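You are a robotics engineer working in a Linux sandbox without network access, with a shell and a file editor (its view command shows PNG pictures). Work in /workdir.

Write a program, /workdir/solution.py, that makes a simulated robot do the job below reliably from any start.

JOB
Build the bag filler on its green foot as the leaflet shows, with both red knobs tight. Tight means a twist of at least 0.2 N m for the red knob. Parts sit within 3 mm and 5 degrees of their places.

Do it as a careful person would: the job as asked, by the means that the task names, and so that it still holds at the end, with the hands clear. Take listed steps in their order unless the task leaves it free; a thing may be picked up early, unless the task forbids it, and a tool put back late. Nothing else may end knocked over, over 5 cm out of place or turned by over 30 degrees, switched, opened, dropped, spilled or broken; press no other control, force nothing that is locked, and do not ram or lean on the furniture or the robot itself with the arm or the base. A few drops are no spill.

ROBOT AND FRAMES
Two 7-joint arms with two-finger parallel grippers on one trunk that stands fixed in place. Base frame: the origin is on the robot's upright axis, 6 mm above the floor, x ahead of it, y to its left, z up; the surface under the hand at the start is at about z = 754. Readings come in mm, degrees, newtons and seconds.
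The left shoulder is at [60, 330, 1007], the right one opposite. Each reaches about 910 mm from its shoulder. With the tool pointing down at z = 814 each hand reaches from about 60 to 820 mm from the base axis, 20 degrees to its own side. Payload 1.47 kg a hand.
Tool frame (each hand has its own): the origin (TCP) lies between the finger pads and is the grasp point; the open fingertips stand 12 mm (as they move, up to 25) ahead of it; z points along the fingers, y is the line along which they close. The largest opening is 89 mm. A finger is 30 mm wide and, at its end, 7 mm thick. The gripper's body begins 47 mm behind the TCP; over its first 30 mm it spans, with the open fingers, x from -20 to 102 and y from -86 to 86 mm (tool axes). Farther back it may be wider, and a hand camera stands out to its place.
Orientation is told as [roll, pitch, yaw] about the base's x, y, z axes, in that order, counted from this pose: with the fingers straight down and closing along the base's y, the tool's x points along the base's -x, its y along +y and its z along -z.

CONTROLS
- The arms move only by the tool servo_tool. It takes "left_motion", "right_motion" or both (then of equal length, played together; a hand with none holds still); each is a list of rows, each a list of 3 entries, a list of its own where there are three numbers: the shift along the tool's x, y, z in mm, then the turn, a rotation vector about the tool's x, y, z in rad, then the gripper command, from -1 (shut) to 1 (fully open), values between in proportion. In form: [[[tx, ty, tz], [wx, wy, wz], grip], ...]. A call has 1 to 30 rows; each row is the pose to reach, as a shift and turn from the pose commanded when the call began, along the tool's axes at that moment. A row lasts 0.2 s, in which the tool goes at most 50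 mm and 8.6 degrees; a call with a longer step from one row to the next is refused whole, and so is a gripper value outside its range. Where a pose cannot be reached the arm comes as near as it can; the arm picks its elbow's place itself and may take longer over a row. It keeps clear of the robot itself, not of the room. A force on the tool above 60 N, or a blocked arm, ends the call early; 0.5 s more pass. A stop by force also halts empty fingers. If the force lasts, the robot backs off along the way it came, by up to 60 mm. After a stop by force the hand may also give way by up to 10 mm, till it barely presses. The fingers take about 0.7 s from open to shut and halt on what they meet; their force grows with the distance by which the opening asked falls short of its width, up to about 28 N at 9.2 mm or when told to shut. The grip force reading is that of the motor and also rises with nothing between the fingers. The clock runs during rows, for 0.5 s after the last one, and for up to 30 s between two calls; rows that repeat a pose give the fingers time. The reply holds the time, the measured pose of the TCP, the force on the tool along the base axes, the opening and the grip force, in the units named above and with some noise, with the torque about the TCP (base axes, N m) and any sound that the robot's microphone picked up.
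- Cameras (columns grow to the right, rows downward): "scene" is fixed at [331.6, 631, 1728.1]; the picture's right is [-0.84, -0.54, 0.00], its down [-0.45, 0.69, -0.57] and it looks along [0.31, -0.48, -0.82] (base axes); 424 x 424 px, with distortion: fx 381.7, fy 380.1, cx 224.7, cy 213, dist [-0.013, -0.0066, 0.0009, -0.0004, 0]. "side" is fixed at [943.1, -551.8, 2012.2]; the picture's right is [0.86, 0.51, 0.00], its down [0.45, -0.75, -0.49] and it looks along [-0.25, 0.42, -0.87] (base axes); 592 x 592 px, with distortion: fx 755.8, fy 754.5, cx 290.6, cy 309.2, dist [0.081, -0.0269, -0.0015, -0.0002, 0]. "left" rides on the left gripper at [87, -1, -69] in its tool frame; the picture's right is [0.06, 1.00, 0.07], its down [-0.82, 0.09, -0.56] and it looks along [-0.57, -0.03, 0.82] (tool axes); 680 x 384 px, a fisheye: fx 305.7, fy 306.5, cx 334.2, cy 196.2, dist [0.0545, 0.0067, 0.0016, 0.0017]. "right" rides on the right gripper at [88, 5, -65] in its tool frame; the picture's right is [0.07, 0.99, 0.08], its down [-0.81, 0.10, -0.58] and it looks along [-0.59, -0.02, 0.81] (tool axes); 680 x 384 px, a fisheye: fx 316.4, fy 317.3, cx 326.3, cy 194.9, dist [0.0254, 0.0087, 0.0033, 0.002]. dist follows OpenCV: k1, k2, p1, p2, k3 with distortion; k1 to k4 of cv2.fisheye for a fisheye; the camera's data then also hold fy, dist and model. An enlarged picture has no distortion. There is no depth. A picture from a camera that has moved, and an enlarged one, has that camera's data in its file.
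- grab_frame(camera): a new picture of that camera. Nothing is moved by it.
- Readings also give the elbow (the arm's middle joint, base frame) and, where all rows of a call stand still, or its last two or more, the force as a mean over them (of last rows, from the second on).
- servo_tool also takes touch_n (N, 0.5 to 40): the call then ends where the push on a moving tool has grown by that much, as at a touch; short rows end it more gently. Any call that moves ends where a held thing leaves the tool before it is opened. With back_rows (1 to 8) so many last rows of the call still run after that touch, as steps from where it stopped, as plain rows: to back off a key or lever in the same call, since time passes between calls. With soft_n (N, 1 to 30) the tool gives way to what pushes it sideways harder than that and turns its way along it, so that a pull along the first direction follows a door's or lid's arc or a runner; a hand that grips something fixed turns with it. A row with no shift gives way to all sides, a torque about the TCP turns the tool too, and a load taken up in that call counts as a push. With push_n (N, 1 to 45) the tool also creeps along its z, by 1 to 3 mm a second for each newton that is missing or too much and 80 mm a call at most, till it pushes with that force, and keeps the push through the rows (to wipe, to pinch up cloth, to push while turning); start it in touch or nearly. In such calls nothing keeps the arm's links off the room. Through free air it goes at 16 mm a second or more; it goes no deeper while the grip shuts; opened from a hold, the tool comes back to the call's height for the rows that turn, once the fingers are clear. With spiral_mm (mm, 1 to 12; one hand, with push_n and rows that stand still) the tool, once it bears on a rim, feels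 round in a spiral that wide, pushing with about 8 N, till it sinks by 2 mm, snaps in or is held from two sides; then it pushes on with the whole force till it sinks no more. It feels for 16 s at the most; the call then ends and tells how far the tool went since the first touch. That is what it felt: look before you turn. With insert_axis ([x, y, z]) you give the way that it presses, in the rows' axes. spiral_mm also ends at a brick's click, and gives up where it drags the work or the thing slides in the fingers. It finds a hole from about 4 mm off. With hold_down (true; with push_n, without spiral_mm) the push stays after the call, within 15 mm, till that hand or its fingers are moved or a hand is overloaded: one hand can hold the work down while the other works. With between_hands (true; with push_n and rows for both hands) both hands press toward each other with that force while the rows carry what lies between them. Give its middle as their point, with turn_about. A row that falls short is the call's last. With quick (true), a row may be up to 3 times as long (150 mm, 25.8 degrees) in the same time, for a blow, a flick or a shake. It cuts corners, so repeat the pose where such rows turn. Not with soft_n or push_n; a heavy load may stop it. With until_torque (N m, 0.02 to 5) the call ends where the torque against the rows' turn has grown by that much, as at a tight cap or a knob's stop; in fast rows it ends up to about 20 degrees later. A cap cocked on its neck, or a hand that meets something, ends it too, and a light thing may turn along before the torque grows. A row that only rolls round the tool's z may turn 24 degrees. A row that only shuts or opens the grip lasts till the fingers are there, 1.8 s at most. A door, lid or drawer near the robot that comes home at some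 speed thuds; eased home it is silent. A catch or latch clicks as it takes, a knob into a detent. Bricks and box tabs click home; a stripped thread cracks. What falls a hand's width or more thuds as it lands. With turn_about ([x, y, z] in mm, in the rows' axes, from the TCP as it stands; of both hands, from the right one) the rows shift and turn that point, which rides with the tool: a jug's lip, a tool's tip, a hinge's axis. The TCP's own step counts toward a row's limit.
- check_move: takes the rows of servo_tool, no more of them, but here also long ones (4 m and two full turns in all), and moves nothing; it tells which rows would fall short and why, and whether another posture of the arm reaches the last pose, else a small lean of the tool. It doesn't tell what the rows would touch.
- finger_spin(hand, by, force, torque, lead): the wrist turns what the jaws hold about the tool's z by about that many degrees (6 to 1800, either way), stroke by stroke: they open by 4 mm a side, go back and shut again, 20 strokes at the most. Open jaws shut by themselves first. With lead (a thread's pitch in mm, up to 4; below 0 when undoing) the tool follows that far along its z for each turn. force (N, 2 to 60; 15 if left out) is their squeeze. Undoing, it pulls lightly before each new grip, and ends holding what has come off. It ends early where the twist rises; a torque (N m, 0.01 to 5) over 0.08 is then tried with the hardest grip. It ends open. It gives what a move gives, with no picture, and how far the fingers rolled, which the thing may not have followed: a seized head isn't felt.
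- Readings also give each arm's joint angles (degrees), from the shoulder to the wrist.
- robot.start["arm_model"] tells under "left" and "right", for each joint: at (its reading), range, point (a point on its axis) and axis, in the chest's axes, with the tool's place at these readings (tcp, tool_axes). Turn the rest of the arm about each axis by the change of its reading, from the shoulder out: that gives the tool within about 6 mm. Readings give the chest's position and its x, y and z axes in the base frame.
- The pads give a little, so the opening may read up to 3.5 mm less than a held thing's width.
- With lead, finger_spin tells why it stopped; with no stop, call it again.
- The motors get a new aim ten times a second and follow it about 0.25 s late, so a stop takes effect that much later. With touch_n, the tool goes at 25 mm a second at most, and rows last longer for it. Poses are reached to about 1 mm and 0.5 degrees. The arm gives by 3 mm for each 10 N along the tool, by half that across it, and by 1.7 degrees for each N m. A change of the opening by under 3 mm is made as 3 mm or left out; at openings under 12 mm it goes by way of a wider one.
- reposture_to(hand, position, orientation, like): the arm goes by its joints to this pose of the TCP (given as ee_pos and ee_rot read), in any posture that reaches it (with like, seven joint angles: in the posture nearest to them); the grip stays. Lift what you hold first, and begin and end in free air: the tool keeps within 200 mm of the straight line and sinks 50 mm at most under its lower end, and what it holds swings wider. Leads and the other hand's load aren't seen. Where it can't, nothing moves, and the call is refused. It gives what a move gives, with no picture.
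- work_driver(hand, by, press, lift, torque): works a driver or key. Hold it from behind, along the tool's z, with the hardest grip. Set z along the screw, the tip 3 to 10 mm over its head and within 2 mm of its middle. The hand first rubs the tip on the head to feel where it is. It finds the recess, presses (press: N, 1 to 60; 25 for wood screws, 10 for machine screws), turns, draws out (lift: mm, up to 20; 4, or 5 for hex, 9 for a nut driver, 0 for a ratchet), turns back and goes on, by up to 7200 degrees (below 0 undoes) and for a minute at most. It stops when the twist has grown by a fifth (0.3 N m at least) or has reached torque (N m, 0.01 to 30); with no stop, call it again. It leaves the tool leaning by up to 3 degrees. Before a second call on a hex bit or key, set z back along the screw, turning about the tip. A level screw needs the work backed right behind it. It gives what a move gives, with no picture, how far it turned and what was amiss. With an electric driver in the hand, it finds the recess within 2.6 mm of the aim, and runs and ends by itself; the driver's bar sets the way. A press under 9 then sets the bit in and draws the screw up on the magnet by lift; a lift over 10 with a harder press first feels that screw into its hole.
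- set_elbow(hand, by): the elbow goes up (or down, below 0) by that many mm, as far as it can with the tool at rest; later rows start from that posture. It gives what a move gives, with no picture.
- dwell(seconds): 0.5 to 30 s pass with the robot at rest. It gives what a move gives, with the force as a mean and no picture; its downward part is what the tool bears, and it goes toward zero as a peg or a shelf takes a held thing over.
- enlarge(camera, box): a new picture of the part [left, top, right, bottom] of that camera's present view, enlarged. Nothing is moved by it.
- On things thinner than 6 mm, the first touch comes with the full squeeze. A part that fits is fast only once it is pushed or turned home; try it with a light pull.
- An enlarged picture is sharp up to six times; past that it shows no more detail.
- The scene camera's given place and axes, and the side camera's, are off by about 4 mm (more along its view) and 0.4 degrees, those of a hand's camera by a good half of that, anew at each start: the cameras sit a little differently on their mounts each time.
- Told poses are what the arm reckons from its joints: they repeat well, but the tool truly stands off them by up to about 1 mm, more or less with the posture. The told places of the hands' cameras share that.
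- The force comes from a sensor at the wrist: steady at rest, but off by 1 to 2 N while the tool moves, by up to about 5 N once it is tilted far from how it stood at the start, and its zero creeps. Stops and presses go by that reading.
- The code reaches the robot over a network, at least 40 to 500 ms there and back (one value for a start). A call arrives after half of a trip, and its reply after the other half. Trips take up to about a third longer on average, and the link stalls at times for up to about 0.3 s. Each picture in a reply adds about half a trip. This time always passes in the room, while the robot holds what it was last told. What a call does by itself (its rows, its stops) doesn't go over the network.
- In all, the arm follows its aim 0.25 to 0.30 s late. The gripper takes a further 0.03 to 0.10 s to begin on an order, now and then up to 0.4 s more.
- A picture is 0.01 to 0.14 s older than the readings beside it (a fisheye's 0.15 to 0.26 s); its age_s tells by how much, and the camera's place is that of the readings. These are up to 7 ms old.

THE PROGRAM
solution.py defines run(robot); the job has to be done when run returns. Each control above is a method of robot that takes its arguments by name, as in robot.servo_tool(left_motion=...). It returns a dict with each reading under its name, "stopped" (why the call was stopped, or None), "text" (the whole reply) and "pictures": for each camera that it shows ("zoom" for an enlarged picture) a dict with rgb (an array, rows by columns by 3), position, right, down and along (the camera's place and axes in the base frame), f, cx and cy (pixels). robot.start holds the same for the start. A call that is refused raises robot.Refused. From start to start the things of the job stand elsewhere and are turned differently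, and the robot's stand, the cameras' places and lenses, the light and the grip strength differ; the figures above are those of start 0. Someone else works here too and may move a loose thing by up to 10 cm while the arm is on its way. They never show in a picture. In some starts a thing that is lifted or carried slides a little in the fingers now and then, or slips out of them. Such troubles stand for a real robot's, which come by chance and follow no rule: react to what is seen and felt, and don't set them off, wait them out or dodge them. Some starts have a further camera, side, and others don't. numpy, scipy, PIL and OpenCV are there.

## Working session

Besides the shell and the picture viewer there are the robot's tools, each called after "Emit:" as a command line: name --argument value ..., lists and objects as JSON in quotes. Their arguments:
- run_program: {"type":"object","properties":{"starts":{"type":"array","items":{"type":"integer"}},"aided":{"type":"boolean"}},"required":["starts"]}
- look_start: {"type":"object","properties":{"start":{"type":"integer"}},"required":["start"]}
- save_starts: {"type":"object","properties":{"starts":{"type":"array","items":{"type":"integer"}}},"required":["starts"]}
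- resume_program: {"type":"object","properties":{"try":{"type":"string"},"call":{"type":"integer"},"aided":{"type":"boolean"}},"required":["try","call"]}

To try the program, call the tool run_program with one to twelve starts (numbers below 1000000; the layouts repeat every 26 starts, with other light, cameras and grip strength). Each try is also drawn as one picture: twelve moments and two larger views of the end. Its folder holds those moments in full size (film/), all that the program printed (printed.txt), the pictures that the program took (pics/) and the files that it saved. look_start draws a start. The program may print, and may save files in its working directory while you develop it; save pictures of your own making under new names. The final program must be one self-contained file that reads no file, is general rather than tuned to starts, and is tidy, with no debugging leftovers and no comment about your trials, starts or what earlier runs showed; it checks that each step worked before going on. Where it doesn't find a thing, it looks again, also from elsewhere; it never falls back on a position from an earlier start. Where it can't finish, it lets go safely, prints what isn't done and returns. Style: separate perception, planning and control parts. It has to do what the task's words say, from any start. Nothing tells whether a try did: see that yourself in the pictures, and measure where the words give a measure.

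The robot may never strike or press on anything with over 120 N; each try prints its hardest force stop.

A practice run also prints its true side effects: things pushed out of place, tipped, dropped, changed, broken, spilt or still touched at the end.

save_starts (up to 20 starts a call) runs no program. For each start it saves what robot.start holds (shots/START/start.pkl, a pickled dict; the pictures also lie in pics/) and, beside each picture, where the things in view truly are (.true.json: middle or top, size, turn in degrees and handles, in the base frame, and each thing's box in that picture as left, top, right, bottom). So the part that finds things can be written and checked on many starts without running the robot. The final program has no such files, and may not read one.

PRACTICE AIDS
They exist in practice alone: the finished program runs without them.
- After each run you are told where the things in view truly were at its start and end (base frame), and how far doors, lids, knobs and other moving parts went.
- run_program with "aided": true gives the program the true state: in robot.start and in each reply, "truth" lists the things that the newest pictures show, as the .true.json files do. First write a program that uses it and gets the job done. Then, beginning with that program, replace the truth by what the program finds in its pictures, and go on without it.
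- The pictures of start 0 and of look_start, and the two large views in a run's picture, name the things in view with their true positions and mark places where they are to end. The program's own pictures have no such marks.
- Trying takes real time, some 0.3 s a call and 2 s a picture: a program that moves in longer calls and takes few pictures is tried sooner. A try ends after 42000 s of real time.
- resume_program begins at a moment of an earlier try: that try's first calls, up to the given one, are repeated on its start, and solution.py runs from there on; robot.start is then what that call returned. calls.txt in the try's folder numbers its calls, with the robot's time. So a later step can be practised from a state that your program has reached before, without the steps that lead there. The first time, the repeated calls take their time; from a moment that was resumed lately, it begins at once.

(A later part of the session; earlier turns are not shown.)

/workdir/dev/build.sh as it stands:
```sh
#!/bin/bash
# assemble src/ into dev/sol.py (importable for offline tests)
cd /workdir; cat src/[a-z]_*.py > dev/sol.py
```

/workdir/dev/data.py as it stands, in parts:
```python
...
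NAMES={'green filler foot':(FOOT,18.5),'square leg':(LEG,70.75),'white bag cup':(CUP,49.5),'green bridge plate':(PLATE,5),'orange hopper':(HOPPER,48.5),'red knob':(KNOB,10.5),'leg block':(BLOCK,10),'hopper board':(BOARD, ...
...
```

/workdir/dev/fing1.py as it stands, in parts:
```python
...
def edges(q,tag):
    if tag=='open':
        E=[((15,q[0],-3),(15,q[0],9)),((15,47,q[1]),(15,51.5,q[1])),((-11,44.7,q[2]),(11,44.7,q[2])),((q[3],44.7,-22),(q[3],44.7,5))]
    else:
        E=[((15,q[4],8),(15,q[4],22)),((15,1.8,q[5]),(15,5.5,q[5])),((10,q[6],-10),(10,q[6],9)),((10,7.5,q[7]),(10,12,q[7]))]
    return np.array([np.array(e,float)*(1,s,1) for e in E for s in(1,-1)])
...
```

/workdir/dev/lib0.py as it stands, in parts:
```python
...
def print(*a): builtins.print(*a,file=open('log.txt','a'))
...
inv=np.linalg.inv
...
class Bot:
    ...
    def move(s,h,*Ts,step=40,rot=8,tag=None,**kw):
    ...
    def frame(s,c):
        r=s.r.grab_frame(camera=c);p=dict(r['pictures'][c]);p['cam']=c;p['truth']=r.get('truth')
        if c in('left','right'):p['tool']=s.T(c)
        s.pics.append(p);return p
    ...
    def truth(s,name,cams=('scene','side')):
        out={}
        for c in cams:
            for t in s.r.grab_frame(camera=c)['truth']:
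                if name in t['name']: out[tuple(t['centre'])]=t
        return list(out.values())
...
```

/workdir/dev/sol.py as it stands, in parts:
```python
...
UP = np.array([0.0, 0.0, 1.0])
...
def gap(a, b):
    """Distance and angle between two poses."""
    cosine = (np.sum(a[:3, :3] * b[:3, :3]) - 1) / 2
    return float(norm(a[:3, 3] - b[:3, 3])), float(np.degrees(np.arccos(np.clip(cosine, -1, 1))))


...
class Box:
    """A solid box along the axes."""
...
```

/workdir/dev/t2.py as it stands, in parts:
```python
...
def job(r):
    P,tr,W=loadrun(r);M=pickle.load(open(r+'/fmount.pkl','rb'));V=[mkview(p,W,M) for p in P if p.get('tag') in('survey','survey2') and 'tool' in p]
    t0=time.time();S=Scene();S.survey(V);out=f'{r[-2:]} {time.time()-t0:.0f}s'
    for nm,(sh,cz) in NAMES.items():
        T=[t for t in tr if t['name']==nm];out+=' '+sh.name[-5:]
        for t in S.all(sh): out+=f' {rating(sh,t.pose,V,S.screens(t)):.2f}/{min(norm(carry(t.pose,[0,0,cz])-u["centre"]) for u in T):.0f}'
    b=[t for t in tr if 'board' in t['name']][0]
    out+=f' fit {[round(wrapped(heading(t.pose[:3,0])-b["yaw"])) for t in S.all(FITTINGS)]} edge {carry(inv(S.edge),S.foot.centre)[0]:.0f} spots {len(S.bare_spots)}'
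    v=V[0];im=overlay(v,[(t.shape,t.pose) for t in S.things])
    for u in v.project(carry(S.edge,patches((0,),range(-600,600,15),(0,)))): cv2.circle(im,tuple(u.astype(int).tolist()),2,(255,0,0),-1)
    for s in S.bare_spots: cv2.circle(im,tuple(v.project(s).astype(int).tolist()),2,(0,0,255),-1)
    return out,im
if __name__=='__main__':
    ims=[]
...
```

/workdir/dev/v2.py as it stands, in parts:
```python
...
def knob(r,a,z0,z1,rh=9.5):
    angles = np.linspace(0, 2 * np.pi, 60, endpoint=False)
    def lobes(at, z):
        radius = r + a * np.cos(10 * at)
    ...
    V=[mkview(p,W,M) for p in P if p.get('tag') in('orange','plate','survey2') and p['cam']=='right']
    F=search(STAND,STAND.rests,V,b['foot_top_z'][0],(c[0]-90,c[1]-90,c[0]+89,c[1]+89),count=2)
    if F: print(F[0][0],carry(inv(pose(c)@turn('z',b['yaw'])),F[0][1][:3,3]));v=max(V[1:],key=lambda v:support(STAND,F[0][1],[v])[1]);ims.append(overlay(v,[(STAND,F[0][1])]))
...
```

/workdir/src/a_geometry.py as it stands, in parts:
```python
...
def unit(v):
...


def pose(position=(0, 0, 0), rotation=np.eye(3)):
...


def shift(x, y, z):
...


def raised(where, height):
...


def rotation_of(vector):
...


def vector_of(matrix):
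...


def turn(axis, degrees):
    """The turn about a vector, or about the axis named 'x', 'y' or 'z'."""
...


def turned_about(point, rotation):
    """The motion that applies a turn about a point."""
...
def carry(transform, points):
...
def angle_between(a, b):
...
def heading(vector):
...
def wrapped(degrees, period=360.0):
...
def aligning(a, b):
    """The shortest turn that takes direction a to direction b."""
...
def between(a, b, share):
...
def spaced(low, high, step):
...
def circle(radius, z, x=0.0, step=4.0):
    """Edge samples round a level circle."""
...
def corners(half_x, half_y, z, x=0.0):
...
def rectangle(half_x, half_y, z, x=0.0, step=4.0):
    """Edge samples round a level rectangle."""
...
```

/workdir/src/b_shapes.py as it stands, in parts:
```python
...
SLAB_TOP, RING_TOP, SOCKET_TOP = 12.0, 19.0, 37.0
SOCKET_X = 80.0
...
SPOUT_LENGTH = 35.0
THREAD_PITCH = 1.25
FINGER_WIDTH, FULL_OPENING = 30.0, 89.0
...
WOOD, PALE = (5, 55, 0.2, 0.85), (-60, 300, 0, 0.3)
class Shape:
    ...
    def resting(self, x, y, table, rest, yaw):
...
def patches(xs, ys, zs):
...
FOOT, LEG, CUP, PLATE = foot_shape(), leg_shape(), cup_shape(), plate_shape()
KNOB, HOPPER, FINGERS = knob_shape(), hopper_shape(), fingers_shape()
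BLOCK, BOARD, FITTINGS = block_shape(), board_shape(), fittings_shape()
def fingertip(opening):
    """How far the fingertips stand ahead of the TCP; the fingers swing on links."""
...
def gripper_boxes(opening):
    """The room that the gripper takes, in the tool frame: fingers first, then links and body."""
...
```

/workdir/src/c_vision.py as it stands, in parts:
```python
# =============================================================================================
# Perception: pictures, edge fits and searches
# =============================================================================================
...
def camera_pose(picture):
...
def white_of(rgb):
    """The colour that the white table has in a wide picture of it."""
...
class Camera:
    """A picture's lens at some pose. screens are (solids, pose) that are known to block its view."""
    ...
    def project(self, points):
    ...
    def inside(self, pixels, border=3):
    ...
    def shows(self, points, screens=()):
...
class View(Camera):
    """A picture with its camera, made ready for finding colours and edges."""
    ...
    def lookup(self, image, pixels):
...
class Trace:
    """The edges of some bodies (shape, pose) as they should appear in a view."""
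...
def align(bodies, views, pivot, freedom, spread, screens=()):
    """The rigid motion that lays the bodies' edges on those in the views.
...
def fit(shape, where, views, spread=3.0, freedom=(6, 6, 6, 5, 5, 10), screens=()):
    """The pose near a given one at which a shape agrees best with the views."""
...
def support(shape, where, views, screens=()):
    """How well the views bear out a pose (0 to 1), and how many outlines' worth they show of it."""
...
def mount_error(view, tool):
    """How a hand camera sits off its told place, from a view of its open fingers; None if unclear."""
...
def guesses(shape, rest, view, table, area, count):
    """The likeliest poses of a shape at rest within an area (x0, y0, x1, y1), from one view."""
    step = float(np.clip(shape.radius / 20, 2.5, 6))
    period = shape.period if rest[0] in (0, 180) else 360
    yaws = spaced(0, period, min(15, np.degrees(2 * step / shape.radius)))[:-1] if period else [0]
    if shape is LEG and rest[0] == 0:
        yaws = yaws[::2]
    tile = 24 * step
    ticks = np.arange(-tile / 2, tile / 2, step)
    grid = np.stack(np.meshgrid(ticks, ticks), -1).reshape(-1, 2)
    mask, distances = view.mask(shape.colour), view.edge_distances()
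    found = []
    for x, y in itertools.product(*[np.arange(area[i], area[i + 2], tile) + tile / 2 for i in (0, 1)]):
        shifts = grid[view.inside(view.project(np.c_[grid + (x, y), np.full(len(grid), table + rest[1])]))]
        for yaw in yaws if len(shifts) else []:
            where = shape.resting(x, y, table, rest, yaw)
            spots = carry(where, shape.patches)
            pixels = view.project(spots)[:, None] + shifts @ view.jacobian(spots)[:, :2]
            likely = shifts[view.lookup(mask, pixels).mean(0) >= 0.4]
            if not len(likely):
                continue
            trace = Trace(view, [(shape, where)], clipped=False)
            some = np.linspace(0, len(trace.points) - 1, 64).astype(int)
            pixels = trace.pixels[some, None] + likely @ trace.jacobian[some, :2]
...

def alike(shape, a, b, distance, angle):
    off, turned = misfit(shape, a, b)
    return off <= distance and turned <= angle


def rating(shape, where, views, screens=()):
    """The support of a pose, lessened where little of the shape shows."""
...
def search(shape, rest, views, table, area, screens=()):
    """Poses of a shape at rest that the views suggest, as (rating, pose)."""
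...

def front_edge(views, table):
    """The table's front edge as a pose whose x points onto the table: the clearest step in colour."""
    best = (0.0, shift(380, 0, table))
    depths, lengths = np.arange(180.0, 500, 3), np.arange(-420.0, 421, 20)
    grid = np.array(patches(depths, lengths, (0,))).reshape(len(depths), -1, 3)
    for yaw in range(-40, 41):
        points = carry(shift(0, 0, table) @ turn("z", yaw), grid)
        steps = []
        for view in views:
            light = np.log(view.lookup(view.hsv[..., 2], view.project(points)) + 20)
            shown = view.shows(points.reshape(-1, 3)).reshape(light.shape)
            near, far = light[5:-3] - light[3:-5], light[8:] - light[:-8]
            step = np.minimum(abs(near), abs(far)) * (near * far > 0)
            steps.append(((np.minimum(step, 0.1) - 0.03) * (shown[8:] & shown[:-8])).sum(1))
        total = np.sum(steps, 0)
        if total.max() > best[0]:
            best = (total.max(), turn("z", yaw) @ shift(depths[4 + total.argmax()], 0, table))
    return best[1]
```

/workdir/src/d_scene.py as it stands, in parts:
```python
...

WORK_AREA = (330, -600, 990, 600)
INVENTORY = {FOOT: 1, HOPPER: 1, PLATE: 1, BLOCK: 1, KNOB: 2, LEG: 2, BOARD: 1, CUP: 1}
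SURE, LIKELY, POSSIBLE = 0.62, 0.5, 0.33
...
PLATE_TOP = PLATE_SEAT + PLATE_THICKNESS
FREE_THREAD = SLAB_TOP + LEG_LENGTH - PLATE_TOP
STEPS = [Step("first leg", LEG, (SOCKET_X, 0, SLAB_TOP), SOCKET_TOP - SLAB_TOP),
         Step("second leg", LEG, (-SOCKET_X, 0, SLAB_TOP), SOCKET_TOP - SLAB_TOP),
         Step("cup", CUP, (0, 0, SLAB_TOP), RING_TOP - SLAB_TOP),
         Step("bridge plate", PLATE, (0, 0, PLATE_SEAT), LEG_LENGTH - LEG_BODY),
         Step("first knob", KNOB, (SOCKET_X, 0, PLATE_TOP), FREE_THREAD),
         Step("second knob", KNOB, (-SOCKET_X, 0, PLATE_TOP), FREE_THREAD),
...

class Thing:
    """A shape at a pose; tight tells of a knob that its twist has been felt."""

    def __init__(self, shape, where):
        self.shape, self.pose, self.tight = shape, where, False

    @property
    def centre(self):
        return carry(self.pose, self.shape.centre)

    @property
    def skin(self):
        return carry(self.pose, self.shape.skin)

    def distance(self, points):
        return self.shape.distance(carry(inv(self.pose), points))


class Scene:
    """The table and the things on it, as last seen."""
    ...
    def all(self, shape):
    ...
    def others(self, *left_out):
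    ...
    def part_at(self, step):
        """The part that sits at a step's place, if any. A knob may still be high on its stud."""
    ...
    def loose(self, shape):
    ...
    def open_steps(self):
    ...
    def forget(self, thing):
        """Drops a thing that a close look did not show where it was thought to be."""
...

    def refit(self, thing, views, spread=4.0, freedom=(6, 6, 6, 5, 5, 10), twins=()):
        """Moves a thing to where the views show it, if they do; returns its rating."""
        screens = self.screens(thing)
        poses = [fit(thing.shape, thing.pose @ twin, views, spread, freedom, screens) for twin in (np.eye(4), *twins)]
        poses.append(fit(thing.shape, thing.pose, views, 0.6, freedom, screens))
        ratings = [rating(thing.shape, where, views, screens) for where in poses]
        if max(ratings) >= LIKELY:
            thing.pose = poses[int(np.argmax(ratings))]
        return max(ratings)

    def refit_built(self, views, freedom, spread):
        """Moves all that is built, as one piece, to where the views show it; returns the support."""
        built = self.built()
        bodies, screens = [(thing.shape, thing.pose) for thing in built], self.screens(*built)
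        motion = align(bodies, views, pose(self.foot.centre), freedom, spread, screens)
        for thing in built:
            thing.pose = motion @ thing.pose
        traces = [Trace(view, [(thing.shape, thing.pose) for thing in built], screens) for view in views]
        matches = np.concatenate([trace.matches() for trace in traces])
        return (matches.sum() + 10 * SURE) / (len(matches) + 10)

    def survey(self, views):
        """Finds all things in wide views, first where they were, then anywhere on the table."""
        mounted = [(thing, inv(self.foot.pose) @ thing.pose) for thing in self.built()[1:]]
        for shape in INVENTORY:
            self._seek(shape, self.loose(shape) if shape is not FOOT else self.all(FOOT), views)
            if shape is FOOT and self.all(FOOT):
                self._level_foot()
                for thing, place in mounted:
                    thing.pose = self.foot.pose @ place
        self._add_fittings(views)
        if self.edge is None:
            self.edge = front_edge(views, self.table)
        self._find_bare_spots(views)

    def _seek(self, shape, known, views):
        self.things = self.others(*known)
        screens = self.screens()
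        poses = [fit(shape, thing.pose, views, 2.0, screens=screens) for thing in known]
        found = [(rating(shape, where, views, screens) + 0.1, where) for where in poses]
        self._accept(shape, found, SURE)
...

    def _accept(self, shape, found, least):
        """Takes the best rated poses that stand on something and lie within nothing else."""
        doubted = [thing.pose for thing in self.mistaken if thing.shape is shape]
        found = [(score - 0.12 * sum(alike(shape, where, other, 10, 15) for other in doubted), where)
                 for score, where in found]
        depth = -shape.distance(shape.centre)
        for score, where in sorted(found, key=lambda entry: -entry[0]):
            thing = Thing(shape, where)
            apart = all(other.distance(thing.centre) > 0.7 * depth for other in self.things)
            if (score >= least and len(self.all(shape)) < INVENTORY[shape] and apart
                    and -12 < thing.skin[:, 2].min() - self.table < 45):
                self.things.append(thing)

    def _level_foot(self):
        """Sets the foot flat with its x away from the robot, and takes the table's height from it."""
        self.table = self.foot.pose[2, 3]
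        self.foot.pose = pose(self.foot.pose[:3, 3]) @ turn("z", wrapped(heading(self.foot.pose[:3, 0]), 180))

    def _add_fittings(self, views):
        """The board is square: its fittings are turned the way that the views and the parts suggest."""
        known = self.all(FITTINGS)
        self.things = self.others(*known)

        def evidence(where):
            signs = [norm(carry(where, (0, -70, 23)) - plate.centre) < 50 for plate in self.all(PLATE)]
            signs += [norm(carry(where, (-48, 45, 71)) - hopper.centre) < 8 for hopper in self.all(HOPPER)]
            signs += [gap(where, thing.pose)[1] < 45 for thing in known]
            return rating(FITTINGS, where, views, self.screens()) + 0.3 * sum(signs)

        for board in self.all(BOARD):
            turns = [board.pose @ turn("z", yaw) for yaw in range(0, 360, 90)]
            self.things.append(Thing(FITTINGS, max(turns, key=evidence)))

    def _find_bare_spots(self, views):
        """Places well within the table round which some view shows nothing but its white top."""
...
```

View /workdir/dev/z.jpg

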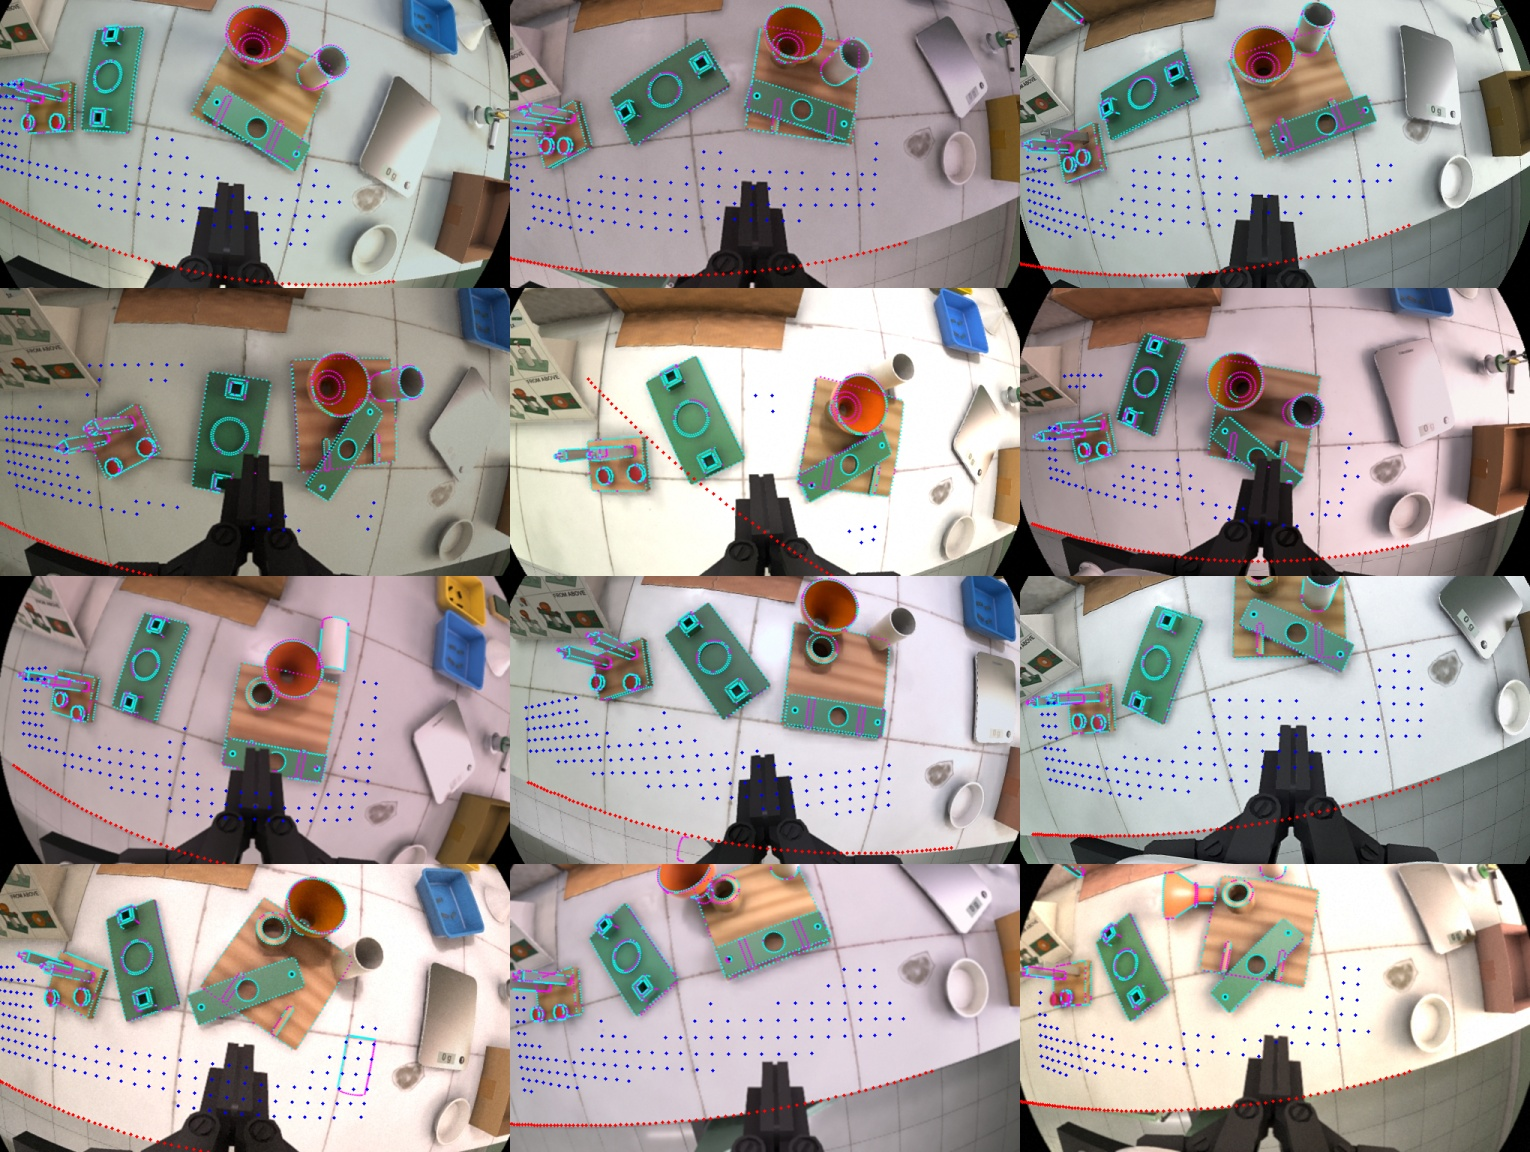

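```bash
cd /workdir && python - <<'E'
s=open('src/c_vision.py').read()
s=s.replace('''    step = float(np.clip(shape.radius / 20, 2.5, 6))
    period = shape.period if rest[0] in (0, 180) else 360
''','''    step = float(np.clip(shape.radius / (20 if rest[0] == 0 else 16), 2.5, 6))
    period = shape.period if rest[0] in (0, 180) else 360
''')
s=s.replace('''    tile = 24 * step
    ticks = np.arange(-tile / 2, tile / 2, step)
    grid = np.stack(np.meshgrid(ticks, ticks), -1).reshape(-1, 2)
''','''    borders = [spaced(area[i], area[i + 2], 24 * step) for i in (0, 1)]
    halves = [(border[1] - border[0]) / 2 for border in borders]
    grid = np.array(list(itertools.product(*[np.arange(-half, half, step) for half in halves])))
''')
s=s.replace('''    for x, y in itertools.product(*[np.arange(area[i], area[i + 2], tile) + tile / 2 for i in (0, 1)]):
        shifts = grid[view.inside(view.project(np.c_[grid + (x, y), np.full(len(grid), table + rest[1])]))]
        for yaw in yaws if len(shifts) else []:
''','''    for x, y in itertools.product(*[border[:-1] + half for border, half in zip(borders, halves)]):
        centres = view.project(np.c_[grid + (x, y), np.full(len(grid), table + rest[1])])
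        shifts = grid[view.inside(centres)]
        if not view.lookup(mask, centres[view.inside(centres)]).any():
            continue
        for yaw in yaws:
''')
s=s.replace('''def front_edge(views, table):
    """The table's front edge as a pose whose x points onto the table: the clearest step in colour."""
    best = (0.0, shift(380, 0, table))
    depths, lengths = np.arange(180.0, 500, 3), np.arange(-420.0, 421, 20)
''','''def front_edge(views, spot):
    """The table's edge before a spot on it, as a pose whose x points inward: the longest step in brightness."""
    best = (0.0, pose(spot) @ shift(-200, 0, 0))
    depths, lengths = np.arange(-550.0, -180, 3), np.arange(-500.0, 501, 20)
''').replace("points = carry(shift(0, 0, table) @ turn(\"z\", yaw), grid)","points = carry(pose(spot) @ turn(\"z\", yaw), grid)").replace("turn(\"z\", yaw) @ shift(depths[4 + total.argmax()], 0, table))","pose(spot) @ turn(\"z\", yaw) @ shift(depths[4 + total.argmax()], 0, 0))")
s=s.replace('''def alike(''','''def levelled(shape, where):
    """The pose set exactly upright about the shape's centre."""
    return turned_about(carry(where, shape.centre), aligning(where[:3, 2], UP)) @ where


def alike(''')
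open('src/c_vision.py','w').write(s)

s=open('src/d_scene.py').read()
s=s.replace("WORK_AREA = (330, -600, 990, 600)","WORK_AREA = (340, -600, 980, 600)\nTILES = [(x, y, x + 160, y + 200) for x in range(340, 980, 160) for y in range(-600, 600, 200)]")
a=s.index("    def refit(self");b=s.index("    def refit_built")
s=s[:a]+'''    def refit(self, thing, views, spread=4.0, freedom=(6, 6, 6, 5, 5, 10), twins=()):
        """Moves a thing to where the views show it, if they do; returns its rating."""
        shape, screens = thing.shape, self.screens(thing)

        def fitted(where, spread, freedom, favour=0.0):
            where = fit(shape, where, views, spread, freedom, screens)
            return rating(shape, where, views, screens) + favour, where

        found = [fitted(thing.pose @ twin, spread, freedom) for twin in (np.eye(4), *twins)]
        score, where = best_of(found + [fitted(thing.pose, 0.6, freedom)])
        if angle_between(UP, where[:3, 2]) < 8:
            score, where = best_of([(score, where), fitted(levelled(shape, where), 1.0, (2, 2, 2, 0.01, 0.01, 5), 0.03)])
        if score >= LIKELY:
            thing.pose = where
        return score

    def pin_down(self, thing, views):
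        """Measures a thing in close views, also if it lies otherwise than thought; tells whether it shows."""
        shape, screens = thing.shape, self.screens(thing)
        score = self.refit(thing, views, twins=shape.twins)
        area = (*(thing.centre[:2] - 30), *(thing.centre[:2] + 30))
        for rest in shape.rests:
            if score < SURE + 0.05:
                other, where = best_of([(0.0, None)] + search(shape, rest, views, self.table, area, screens))
                if other > max(score, POSSIBLE):
                    thing.pose = where
                    score = self.refit(thing, views, twins=shape.twins)
        return score >= LIKELY

    def refit_held(self, thing, view, tool, grasp):
        """Finds how a held thing sits between the pads, where it may have slid or swung; returns its rating."""
        shape, screens, pads = thing.shape, self.screens(thing), tool @ shift(0, 0, 12)
        rocking = 8 if grasp.width < 10 else 0.5

        def fitted(where, spread, freedom, favour=0.0):
            where = align([(shape, where)], [view], pads, freedom, spread, screens) @ where
            return support(shape, where, [view], screens)[0] + favour, where

        found = [fitted(thing.pose, 0.7, (0.4, 0.3, 0.4, rocking, 0.6, rocking), 0.06)]
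        slides = [(0, 0), (4, 0), (10, 0), (18, 0), (0, 8), (0, -8), (0, 20), (0, -20), (8, 12), (8, -12)]
        for fall, swing in slides[:2] if found[0][0] > 0.85 else slides:
            where = raised(pads @ turn("y", swing) @ inv(pads) @ thing.pose, -fall)
            found.append(fitted(where, 3.0, (3, 0.4, 3, rocking, 5, rocking)))
        score, where = best_of(found)
        if score >= POSSIBLE:
            thing.pose = where
        return score

'''+s[b:]
a=s.index("    def survey(self");b=s.index("    def _accept")
s=s[:a]+'''    def survey(self, views, enlarged):
        """Finds all things, first near where they were, then anywhere on the table.

        views are wide ones; enlarged(area) gives sharp views of an area, which the pale parts need.
        """
        mounted = [(thing, inv(self.foot.pose) @ thing.pose) for thing in self.built()[1:]]
        yaw = heading(self.foot.pose[:3, 0]) if mounted else 0.0
        known = self.all(FOOT)
        self._seek(FOOT, known, views, enlarged)
        self.things += [] if self.all(FOOT) else known
        if not self.all(FOOT):
            return
        self.foot.pose = pose(self.foot.pose[:3, 3]) @ turn("z", yaw + wrapped(heading(self.foot.pose[:3, 0]) - yaw, 180))
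        for thing, place in mounted:
            thing.pose = self.foot.pose @ place
        if self.edge is None:
            self.table, self.edge = self.foot.pose[2, 3], front_edge(views, self.foot.pose[:3, 3])
        for shape in list(INVENTORY)[1:]:
            self._seek(shape, self.loose(shape), views, enlarged)
        self._add_fittings(views)
        self._find_bare_spots(views)

    def missing(self):
        return [shape for shape, number in INVENTORY.items() if len(self.all(shape)) < number]

    def _seek(self, shape, known, views, enlarged):
        hints = known + [thing for thing in self.mistaken if thing.shape is shape]
        hints += self.all(BLOCK if shape is LEG else BOARD) or self.all(FOOT)
        self.things = self.others(*known)
        screens, found = self.screens(), []
        for thing in known:
            near = enlarged((*(thing.centre[:2] - 20), *(thing.centre[:2] + 20))) if shape.colour is PALE else views
            where = fit(shape, thing.pose, near, 2.0, screens=screens)
            found.append((rating(shape, where, near, screens) + 0.05, where))

        def remoteness(look):
            middle = np.add(look[1][:2], look[1][2:]) / 2
            return 110 * shape.rests.index(look[0]) + min([norm(middle - hint.centre[:2]) for hint in hints] or [0])

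        areas = TILES if shape.colour is PALE else [WORK_AREA]
        for rest, area in sorted(itertools.product(shape.rests, areas), key=remoteness):
            self._accept(shape, found, SURE if remoteness((rest, area)) < 300 or len(areas) == 1 else LIKELY)
            if shape not in self.missing():
                return
            found += search(shape, rest, enlarged(area) if shape.colour is PALE else views, self.table, area, screens)
        self._accept(shape, found, POSSIBLE)

'''+s[b:]
a=s.index("    def _level_foot");b=s.index("    def _add_fittings")
s=s[:a]+s[b:]
s=s.replace('''class Thing:''','''def best_of(rated):
    return max(rated, key=lambda entry: entry[0])


class Thing:''')
open('src/d_scene.py','w').write(s)
E
cat > src/e_planning.py <<'E'
# =============================================================================================
# Planning: reach, clearance, grasps and ways
# =============================================================================================

SHOULDERS = {"left": np.array([60.0, 330.0, 1007.0]), "right": np.array([60.0, -330.0, 1007.0])}
WRIST_BACK, WRIST_ASIDE, ARM_LENGTH = 247.0, 76.0, 649.0
CAMERA_BOXES = [Box((62, -28, -120), (130, 28, -54)), Box((30, -15, -165), (110, 15, -95))]
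DOWN = turn("y", 180)
LIFT = 55.0

# tool is the tool's pose in the part's frame; it comes in along its z, from approach mm away.
Grasp = namedtuple("Grasp", "tool width opening approach cost")
# stopover is where the part is laid down to be taken anew, or None if it goes to its place.
Transfer = namedtuple("Transfer", "cost side grasp tool stopover")
Tow = namedtuple("Tow", "cost side grasp tools")


def cheapest(options):
    """The option whose first entry, its cost, is least; None if none is possible."""
    return min((option for option in options if option and option[0] < np.inf), key=lambda o: o[0], default=None)


def wrist_from_shoulder(side, position, pointing):
    return position - WRIST_BACK * pointing - SHOULDERS[side]


def slack(side, tool):
    """How much farther the arm could stretch at a tool pose."""
    wrist = wrist_from_shoulder(side, tool[:3, 3], tool[:3, 2]) @ tool[:3, :3]
    return ARM_LENGTH - np.hypot(wrist[2], norm(wrist[:2]) - WRIST_ASIDE)


def stance_of(side, tool):
    """A tool pose as position, lean (about x and y) and roll; the last joint follows the roll."""
    lean = aligning(-UP, tool[:3, 2])
    roll = heading((inv(lean) @ tool @ DOWN)[:3, 0]) - heading(wrist_from_shoulder(side, tool[:3, 3], tool[:3, 2]))
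    return np.r_[tool[:3, 3], np.degrees(vector_of(lean)[:2]), roll % 360]


def tool_at(side, stance):
    lean = pose(stance[:3], rotation_of(np.radians([*stance[3:5], 0])))
    return lean @ turn("z", stance[5] + heading(wrist_from_shoulder(side, lean[:3, 3], -lean[:3, 2]))) @ DOWN


def strain(side, tool):
    """How awkward a tool pose is for the arm: 0 if easy, infinite if out of reach."""
    spare, lean = slack(side, tool), np.degrees(np.arccos(np.clip(-tool[2, 2], -1, 1)))
    if spare < 8 or lean > 61:
        return np.inf
    twist = abs(stance_of(side, tool)[5] - 180) + 0.4 * lean
    return np.inf if twist > 145 else max(0, 30 - spare) / 15 + (lean / 35) ** 2 + (max(0, twist - 100) / 45) ** 2


def backed(tool, distance):
    return tool @ shift(0, 0, -distance)


def balls(points, radius):
    return np.c_[points, np.full(len(points), radius)]


@functools.lru_cache(maxsize=None)
def hand_hull(*openings):
    """Balls (x, y, z, radius) in the tool frame that cover fingers, gripper, camera and wrist."""
    hull = [balls(box.skin(step), 0) for opening in openings
            for box, step in zip(gripper_boxes(opening), (5, 5, 8, 8))]
    hull += [balls(box.skin(14), 4) for box in gripper_boxes(max(openings))[4:] + CAMERA_BOXES]
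    return np.vstack(hull + [balls(circle(WRIST_ASIDE, -WRIST_BACK, step=30)[:, :3], 55)])


class Room:
    """The table and the things on it, as obstacles."""

    def __init__(self, table, things):
        self.table = table
        self.bounds = [(thing, thing.skin.min(0), thing.skin.max(0)) for thing in things]

    def gaps(self, hull, where, horizon):
        """The distances from a hull to the table and to each thing, as far as the horizon."""
        points, radii = carry(where, hull[:, :3]), hull[:, 3]
        lows, highs = points - (radii + horizon)[:, None], points + (radii + horizon)[:, None]
        lowest, highest = lows.min(0), highs.max(0)
        result = np.full(len(self.bounds) + 1, float(horizon))
        result[-1] = (points[:, 2] - radii).min() - self.table
        for index, (thing, low, high) in enumerate(self.bounds):
            if (highest > low).all() and (lowest < high).all():
                near = ((highs > low) & (lows < high)).all(1)
                result[index] = (thing.distance(points[near]) - radii[near]).min(initial=horizon)
        return np.minimum(result, horizon)

    def crowding(self, hull, poses, horizon, least):
        """A cost that grows as the hull comes near things, infinite if it comes nearer than least."""
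        nearest = np.inf
        for where in poses:
            nearest = np.minimum(nearest, self.gaps(hull, where, horizon))
            if nearest.min() < least:
                return np.inf
        return float(((1 - nearest / horizon) ** 2).sum())


def grasps(shape, width, spares, options):
    """Grasps that close along a shape's y, with the camera on either side.

    An option is (lean from the shape's axis, a point of the shape's frame, the tool's x of that
    spot on the fingertips which comes to lie there, cost). spares are extra openings, widest first.
    """
    result = []
    for (lean, point, along, cost), (rank, spare), roll in itertools.product(options, enumerate(spares), (0, 180)):
        tool = pose(point) @ turn("y", lean) @ DOWN @ shift(-along, 0, -fingertip(width)) @ turn("z", roll)
        body = hand_hull(width)[hand_hull(width)[:, 3] > 0]
        body = body[body[:, 2] < -45]
        skin = carry(inv(tool), shape.skin)
        approach = fingertip(width) - skin[abs(skin[:, 0]) < 20, 2].min() + 25
        if shape.distance(carry(tool, body[:, :3])).min() > 4:
            result.append(Grasp(tool, width, width + spare, approach, cost + rank))
    return result


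def beyond(z, lean, depth):
    """The point that fingertips reach which pass a shape's axis at height z by depth."""
    return UP * z - depth * turn("y", lean)[:3, 2]


GRASPS = {
    LEG: grasps(LEG, 18, (26, 12),
                [(lean, beyond(106, lean, 18), 0, lean / 30) for lean in (0, 15, 30, 45)]
                + [(lean, (-6.5, 0, 88), 15, 2) for lean in (45, 58)]
                + [(70, (-6.5, 0, 76), 15, 2), (90, (-6.5, 0, 64), 0, 1), (115, (-6.5, 0, 56), -15, 2)]),
    CUP: grasps(CUP, 52, (26, 10),
                [(lean, beyond(80, lean, 15), 0, lean / 40) for lean in (0, 15, 30, 45, 58)]
                + [(lean, beyond(50, lean, 14), 0, 1) for lean in (70, 90, 110)]
                + [(lean, beyond(20, lean, 15), 0, 1.5) for lean in (122, 135)]),
    PLATE: grasps(PLATE, 52, (22, 9),
                  [(0, (x, 0, z), 0, abs(x) / 15 + (z > 0)) for x in (0, 18, -18) for z in (-3, 1.7)]
                  + [(lean, (8, 0, z), -15, 3 + (z > 0)) for lean in (15, 30) for z in (-5, 1.7)]),
    KNOB: grasps(KNOB, 31, (20, 9),
                 [(0, (0, 0, 4.5), 0, 0), (22, beyond(14, 22, 6), 0, 1.5), (45, beyond(14, 45, 2.5), 0, 3),
                  (70, beyond(14, 70, 8), 0, 2.5), (90, beyond(14, 90, 11), 0, 2), (115, (-8, 0, 18), 15, 4),
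                  (130, (-5, 0, 18), 15, 4), (180, (0, 0, 17.5), 0, 2)]),
    HOPPER: grasps(HOPPER, 4, (26, 14),
                   [(0, (0, 43, 83), 0, 0)]
                   + [(lean, (15 - 0.3 * lean, 43, 81), -15, 1.5 + lean / 40) for lean in (20, 35, 50)])
    + grasps(HOPPER, 33, (30, 20),
             [(70, beyond(12, 70, 9), 0, 2.5)] + [(lean, beyond(16, lean, 9), 0, 2) for lean in (90, 110, 128)]),
}
TOW_GRASP = grasps(FOOT, 32, (20,), [(0, (SOCKET_X, 0, SLAB_TOP + 4), 0, 0)])[0]
LYING_TILTS = {LEG: (0, 90), CUP: (0, 90), PLATE: (0,), KNOB: (0, 54), HOPPER: (0, 70)}


def equivalents(shape, where):
    """The poses in which a shape is just as it is at this one."""
    if not shape.period and abs(where[2, 2]) < 0.95:
        where = where @ turn("z", heading(where[2, :2]))
    return [where @ turn("z", spin) for spin in range(0, 360, shape.period or 15)]


def paced(stances, step, angle):
    """Stances along a way through the given ones, a row apart, starting and ending gently."""
    moves = np.diff(stances, axis=0)
    lengths = norm(moves[:, :3], axis=1)
    turns = norm(moves[:, 3:5], axis=1) + abs(moves[:, 5]) + norm(moves[:, :2], axis=1) / 6
    marks = np.r_[0, np.cumsum(np.maximum(lengths / step, turns / angle) + 1e-6)]
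    rows = np.arange(int(marks[-1]) + 3)
    speeds = np.minimum(np.minimum(rows + 1, rows[::-1] + 1) / 3, 1)
    times = np.cumsum(speeds) / speeds.sum() * marks[-1]
    return np.stack([np.interp(times, marks, column) for column in np.transpose(stances)], 1)


class Planner:
    """Chooses poses and ways from what the scene holds. It moves nothing."""

    def __init__(self, scene):
        self.scene, self.failed = scene, []

    def room(self, *left_out):
        return Room(self.scene.table, self.scene.others(*left_out))

    def setbacks(self, tool):
        """A cost for each time that something went wrong at about this pose."""
        return 1.5 * sum(distance < 25 and angle < 25 for distance, angle in (gap(tool, other) for other in self.failed))

    def handling(self, side, shape, where, grasp, room, preference=lambda tool: 0.0):
        """The best (cost, tool pose) for taking or leaving a shape at a pose with a grasp."""
        options = []
        for same in equivalents(shape, where):
            tool = same @ grasp.tool
            cost = strain(side, tool)
            if cost < np.inf:
                cost = max(cost, strain(side, backed(tool, grasp.approach)), strain(side, raised(tool, LIFT)))
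                options.append((cost + self.setbacks(tool) + preference(tool), tool))
        best, hull = None, hand_hull(grasp.width, grasp.opening)
        for cost, tool in sorted(options, key=lambda option: option[0]):
            if cost >= (best[0] if best else np.inf):
                break
            poses = [tool, backed(tool, grasp.approach / 2), backed(tool, grasp.approach), raised(tool, LIFT / 2)]
            best = cheapest([best, (cost + 3 * room.crowding(hull, poses, 14, 1.2), tool)])
        return best

    def direct(self, shape, where, target, room, sides):
        """The best way to bring a shape from a pose to its target in one grasp."""
        best = None
        for grasp, side in itertools.product(sorted(GRASPS[shape], key=lambda grasp: grasp.cost), sides):
            if (best and grasp.cost >= best.cost) or (shape is KNOB and grasp.tool[2, 2] > -0.99):
                continue
            pick = self.handling(side, shape, where, grasp, room)
            place = pick and self.handling(side, shape, target, grasp, room)
            if place:
                best = cheapest([best, Transfer(grasp.cost + pick[0] + place[0], side, grasp, pick[1], None)])
        return best

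    def stopovers(self, thing):
        """Poses (cost, pose) in which a thing could lie on a bare part of the table, handy for both arms."""
        room, reach = self.room(thing), thing.shape.radius + 110
        post = balls(np.array([[0.0, 0.0, 0.0]]), 0)

        def unhandiness(spot):
            free = min(room.gaps(post, pose(spot + UP * z), reach)[:-1].min() for z in (10, 80))
            far = max(norm((spot - shoulder)[:2]) for shoulder in SHOULDERS.values())
            return 4 * (reach - free) + max(0, far - 620) + 0.15 * norm(spot - thing.centre) + 0.3 * abs(spot[0] - 500)

        spots = []
        for spot in sorted(self.scene.bare_spots, key=unhandiness)[:40]:
            if len(spots) < 2 and all(norm(spot - other) > 120 for other in spots):
                spots.append(spot)
        for spot, tilt in itertools.product(spots, LYING_TILTS[thing.shape]):
            for yaw in range(0, 360 if tilt else thing.shape.period or 1, 45):
                where = thing.shape.resting(*spot, (tilt, 0), yaw)
                lowest = carry(where, thing.shape.skin)[:, 2].min()
                yield unhandiness(spot) / 100, raised(where, self.scene.table - lowest)

    def transfer(self, thing, target, sides=tuple(SHOULDERS)):
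        """The next move for a part: to its target, or else to a stopover from which it can get there."""
        shape, room = thing.shape, self.room(thing)
        best = self.direct(shape, thing.pose, target, room, sides)
        if best:
            return best
        picks = [(side, grasp, self.handling(side, shape, thing.pose, grasp, room))
                 for side in sides for grasp in GRASPS[shape]]
        for cost, where in self.stopovers(thing):
            first = cheapest(Transfer(cost + grasp.cost + pick[0] + lay[0], side, grasp, pick[1], where)
                             for side, grasp, pick in picks if pick
                             for lay in [self.handling(side, shape, raised(where, 2), grasp, room)] if lay)
            if first and (not best or first.cost < best.cost):
                second = self.direct(shape, where, target, room, SHOULDERS)
                best = cheapest([best, second and first._replace(cost=first.cost + second.cost)])
        return best

    def placing(self, hand, target, roll=None):
        """The (cost, tool pose) at which a hand's load, as it sits in the fingers, is at a target."""
        roll = hand.stance[5] if roll is None else roll
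        return self.handling(hand.side, hand.load.shape, target, hand.grasp._replace(tool=inv(hand.hold)),
                             self.room(hand.load), lambda tool: abs(stance_of(hand.side, tool)[5] - roll) / 90)

    def lifting(self, hand):
        """Where to lift a load just taken: straight up, or aslant from under what hangs over it."""
        load = balls(carry(hand.hold, hand.load.shape.skin), 0)
        room = self.room(hand.load)
        if room.gaps(load, hand.tool, 10).min() < -4:
            return raised(hand.tool, LIFT)
        hull, options = np.vstack([load, hand_hull(hand.grasp.width)]), []
        for slant, way in [(0, 0), *itertools.product((0.4, 0.9), range(0, 360, 45))]:
            end = pose(LIFT * (UP + slant * turn("z", way)[:3, 0])) @ hand.tool
            poses = [between(hand.tool, end, share) for share in (0.2, 0.4, 0.6, 0.8, 1)]
            options.append((0.3 * slant + room.crowding(hull, poses, 8, -np.inf) + (slack(hand.side, end) < 5) * 9, end))
        return cheapest(options)[1]

    def way(self, hand, goal):
        """Tool poses, a row apart, that lead a hand over all things to a goal; None if there is no way."""
        side, room, hull = hand.side, self.room(hand.load), hand_hull(round(hand.opening))
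        if hand.load:
            hull = np.vstack([hull, balls(carry(hand.hold, hand.load.shape.skin), 0)])
        start, end = hand.stance, stance_of(side, goal)

        def above(stance, level, inward):
            """The stance raised to a level and drawn toward the shoulder, at least till it is in reach."""
            toward = np.r_[unit((SHOULDERS[side] - stance[:3])[:2]), 0, 0, 0, 0]
            stance = np.r_[stance[:2], max(level, stance[2]), stance[3:]] + inward * toward
            return next((stance + more * toward for more in range(0, 200, 5)
                         if slack(side, tool_at(side, stance + more * toward)) > 10), stance)

        least = min(4.0, *[room.gaps(hull, where, 10).min() - 1 for where in (hand.tool, goal)])
        levels = np.arange(min(start[2], end[2]) + 30, 1170, 45)
        ways = [[start, end]] + [[start, above(start, level, inward), above(end, level, 0), end]
                                 for inward in (0, 60) for level in levels]
        best = None
        for stances in ways:
            cost = norm(np.diff(stances, axis=0)[:, :3], axis=1).sum() / 400
            if best and cost >= best[0]:
                continue
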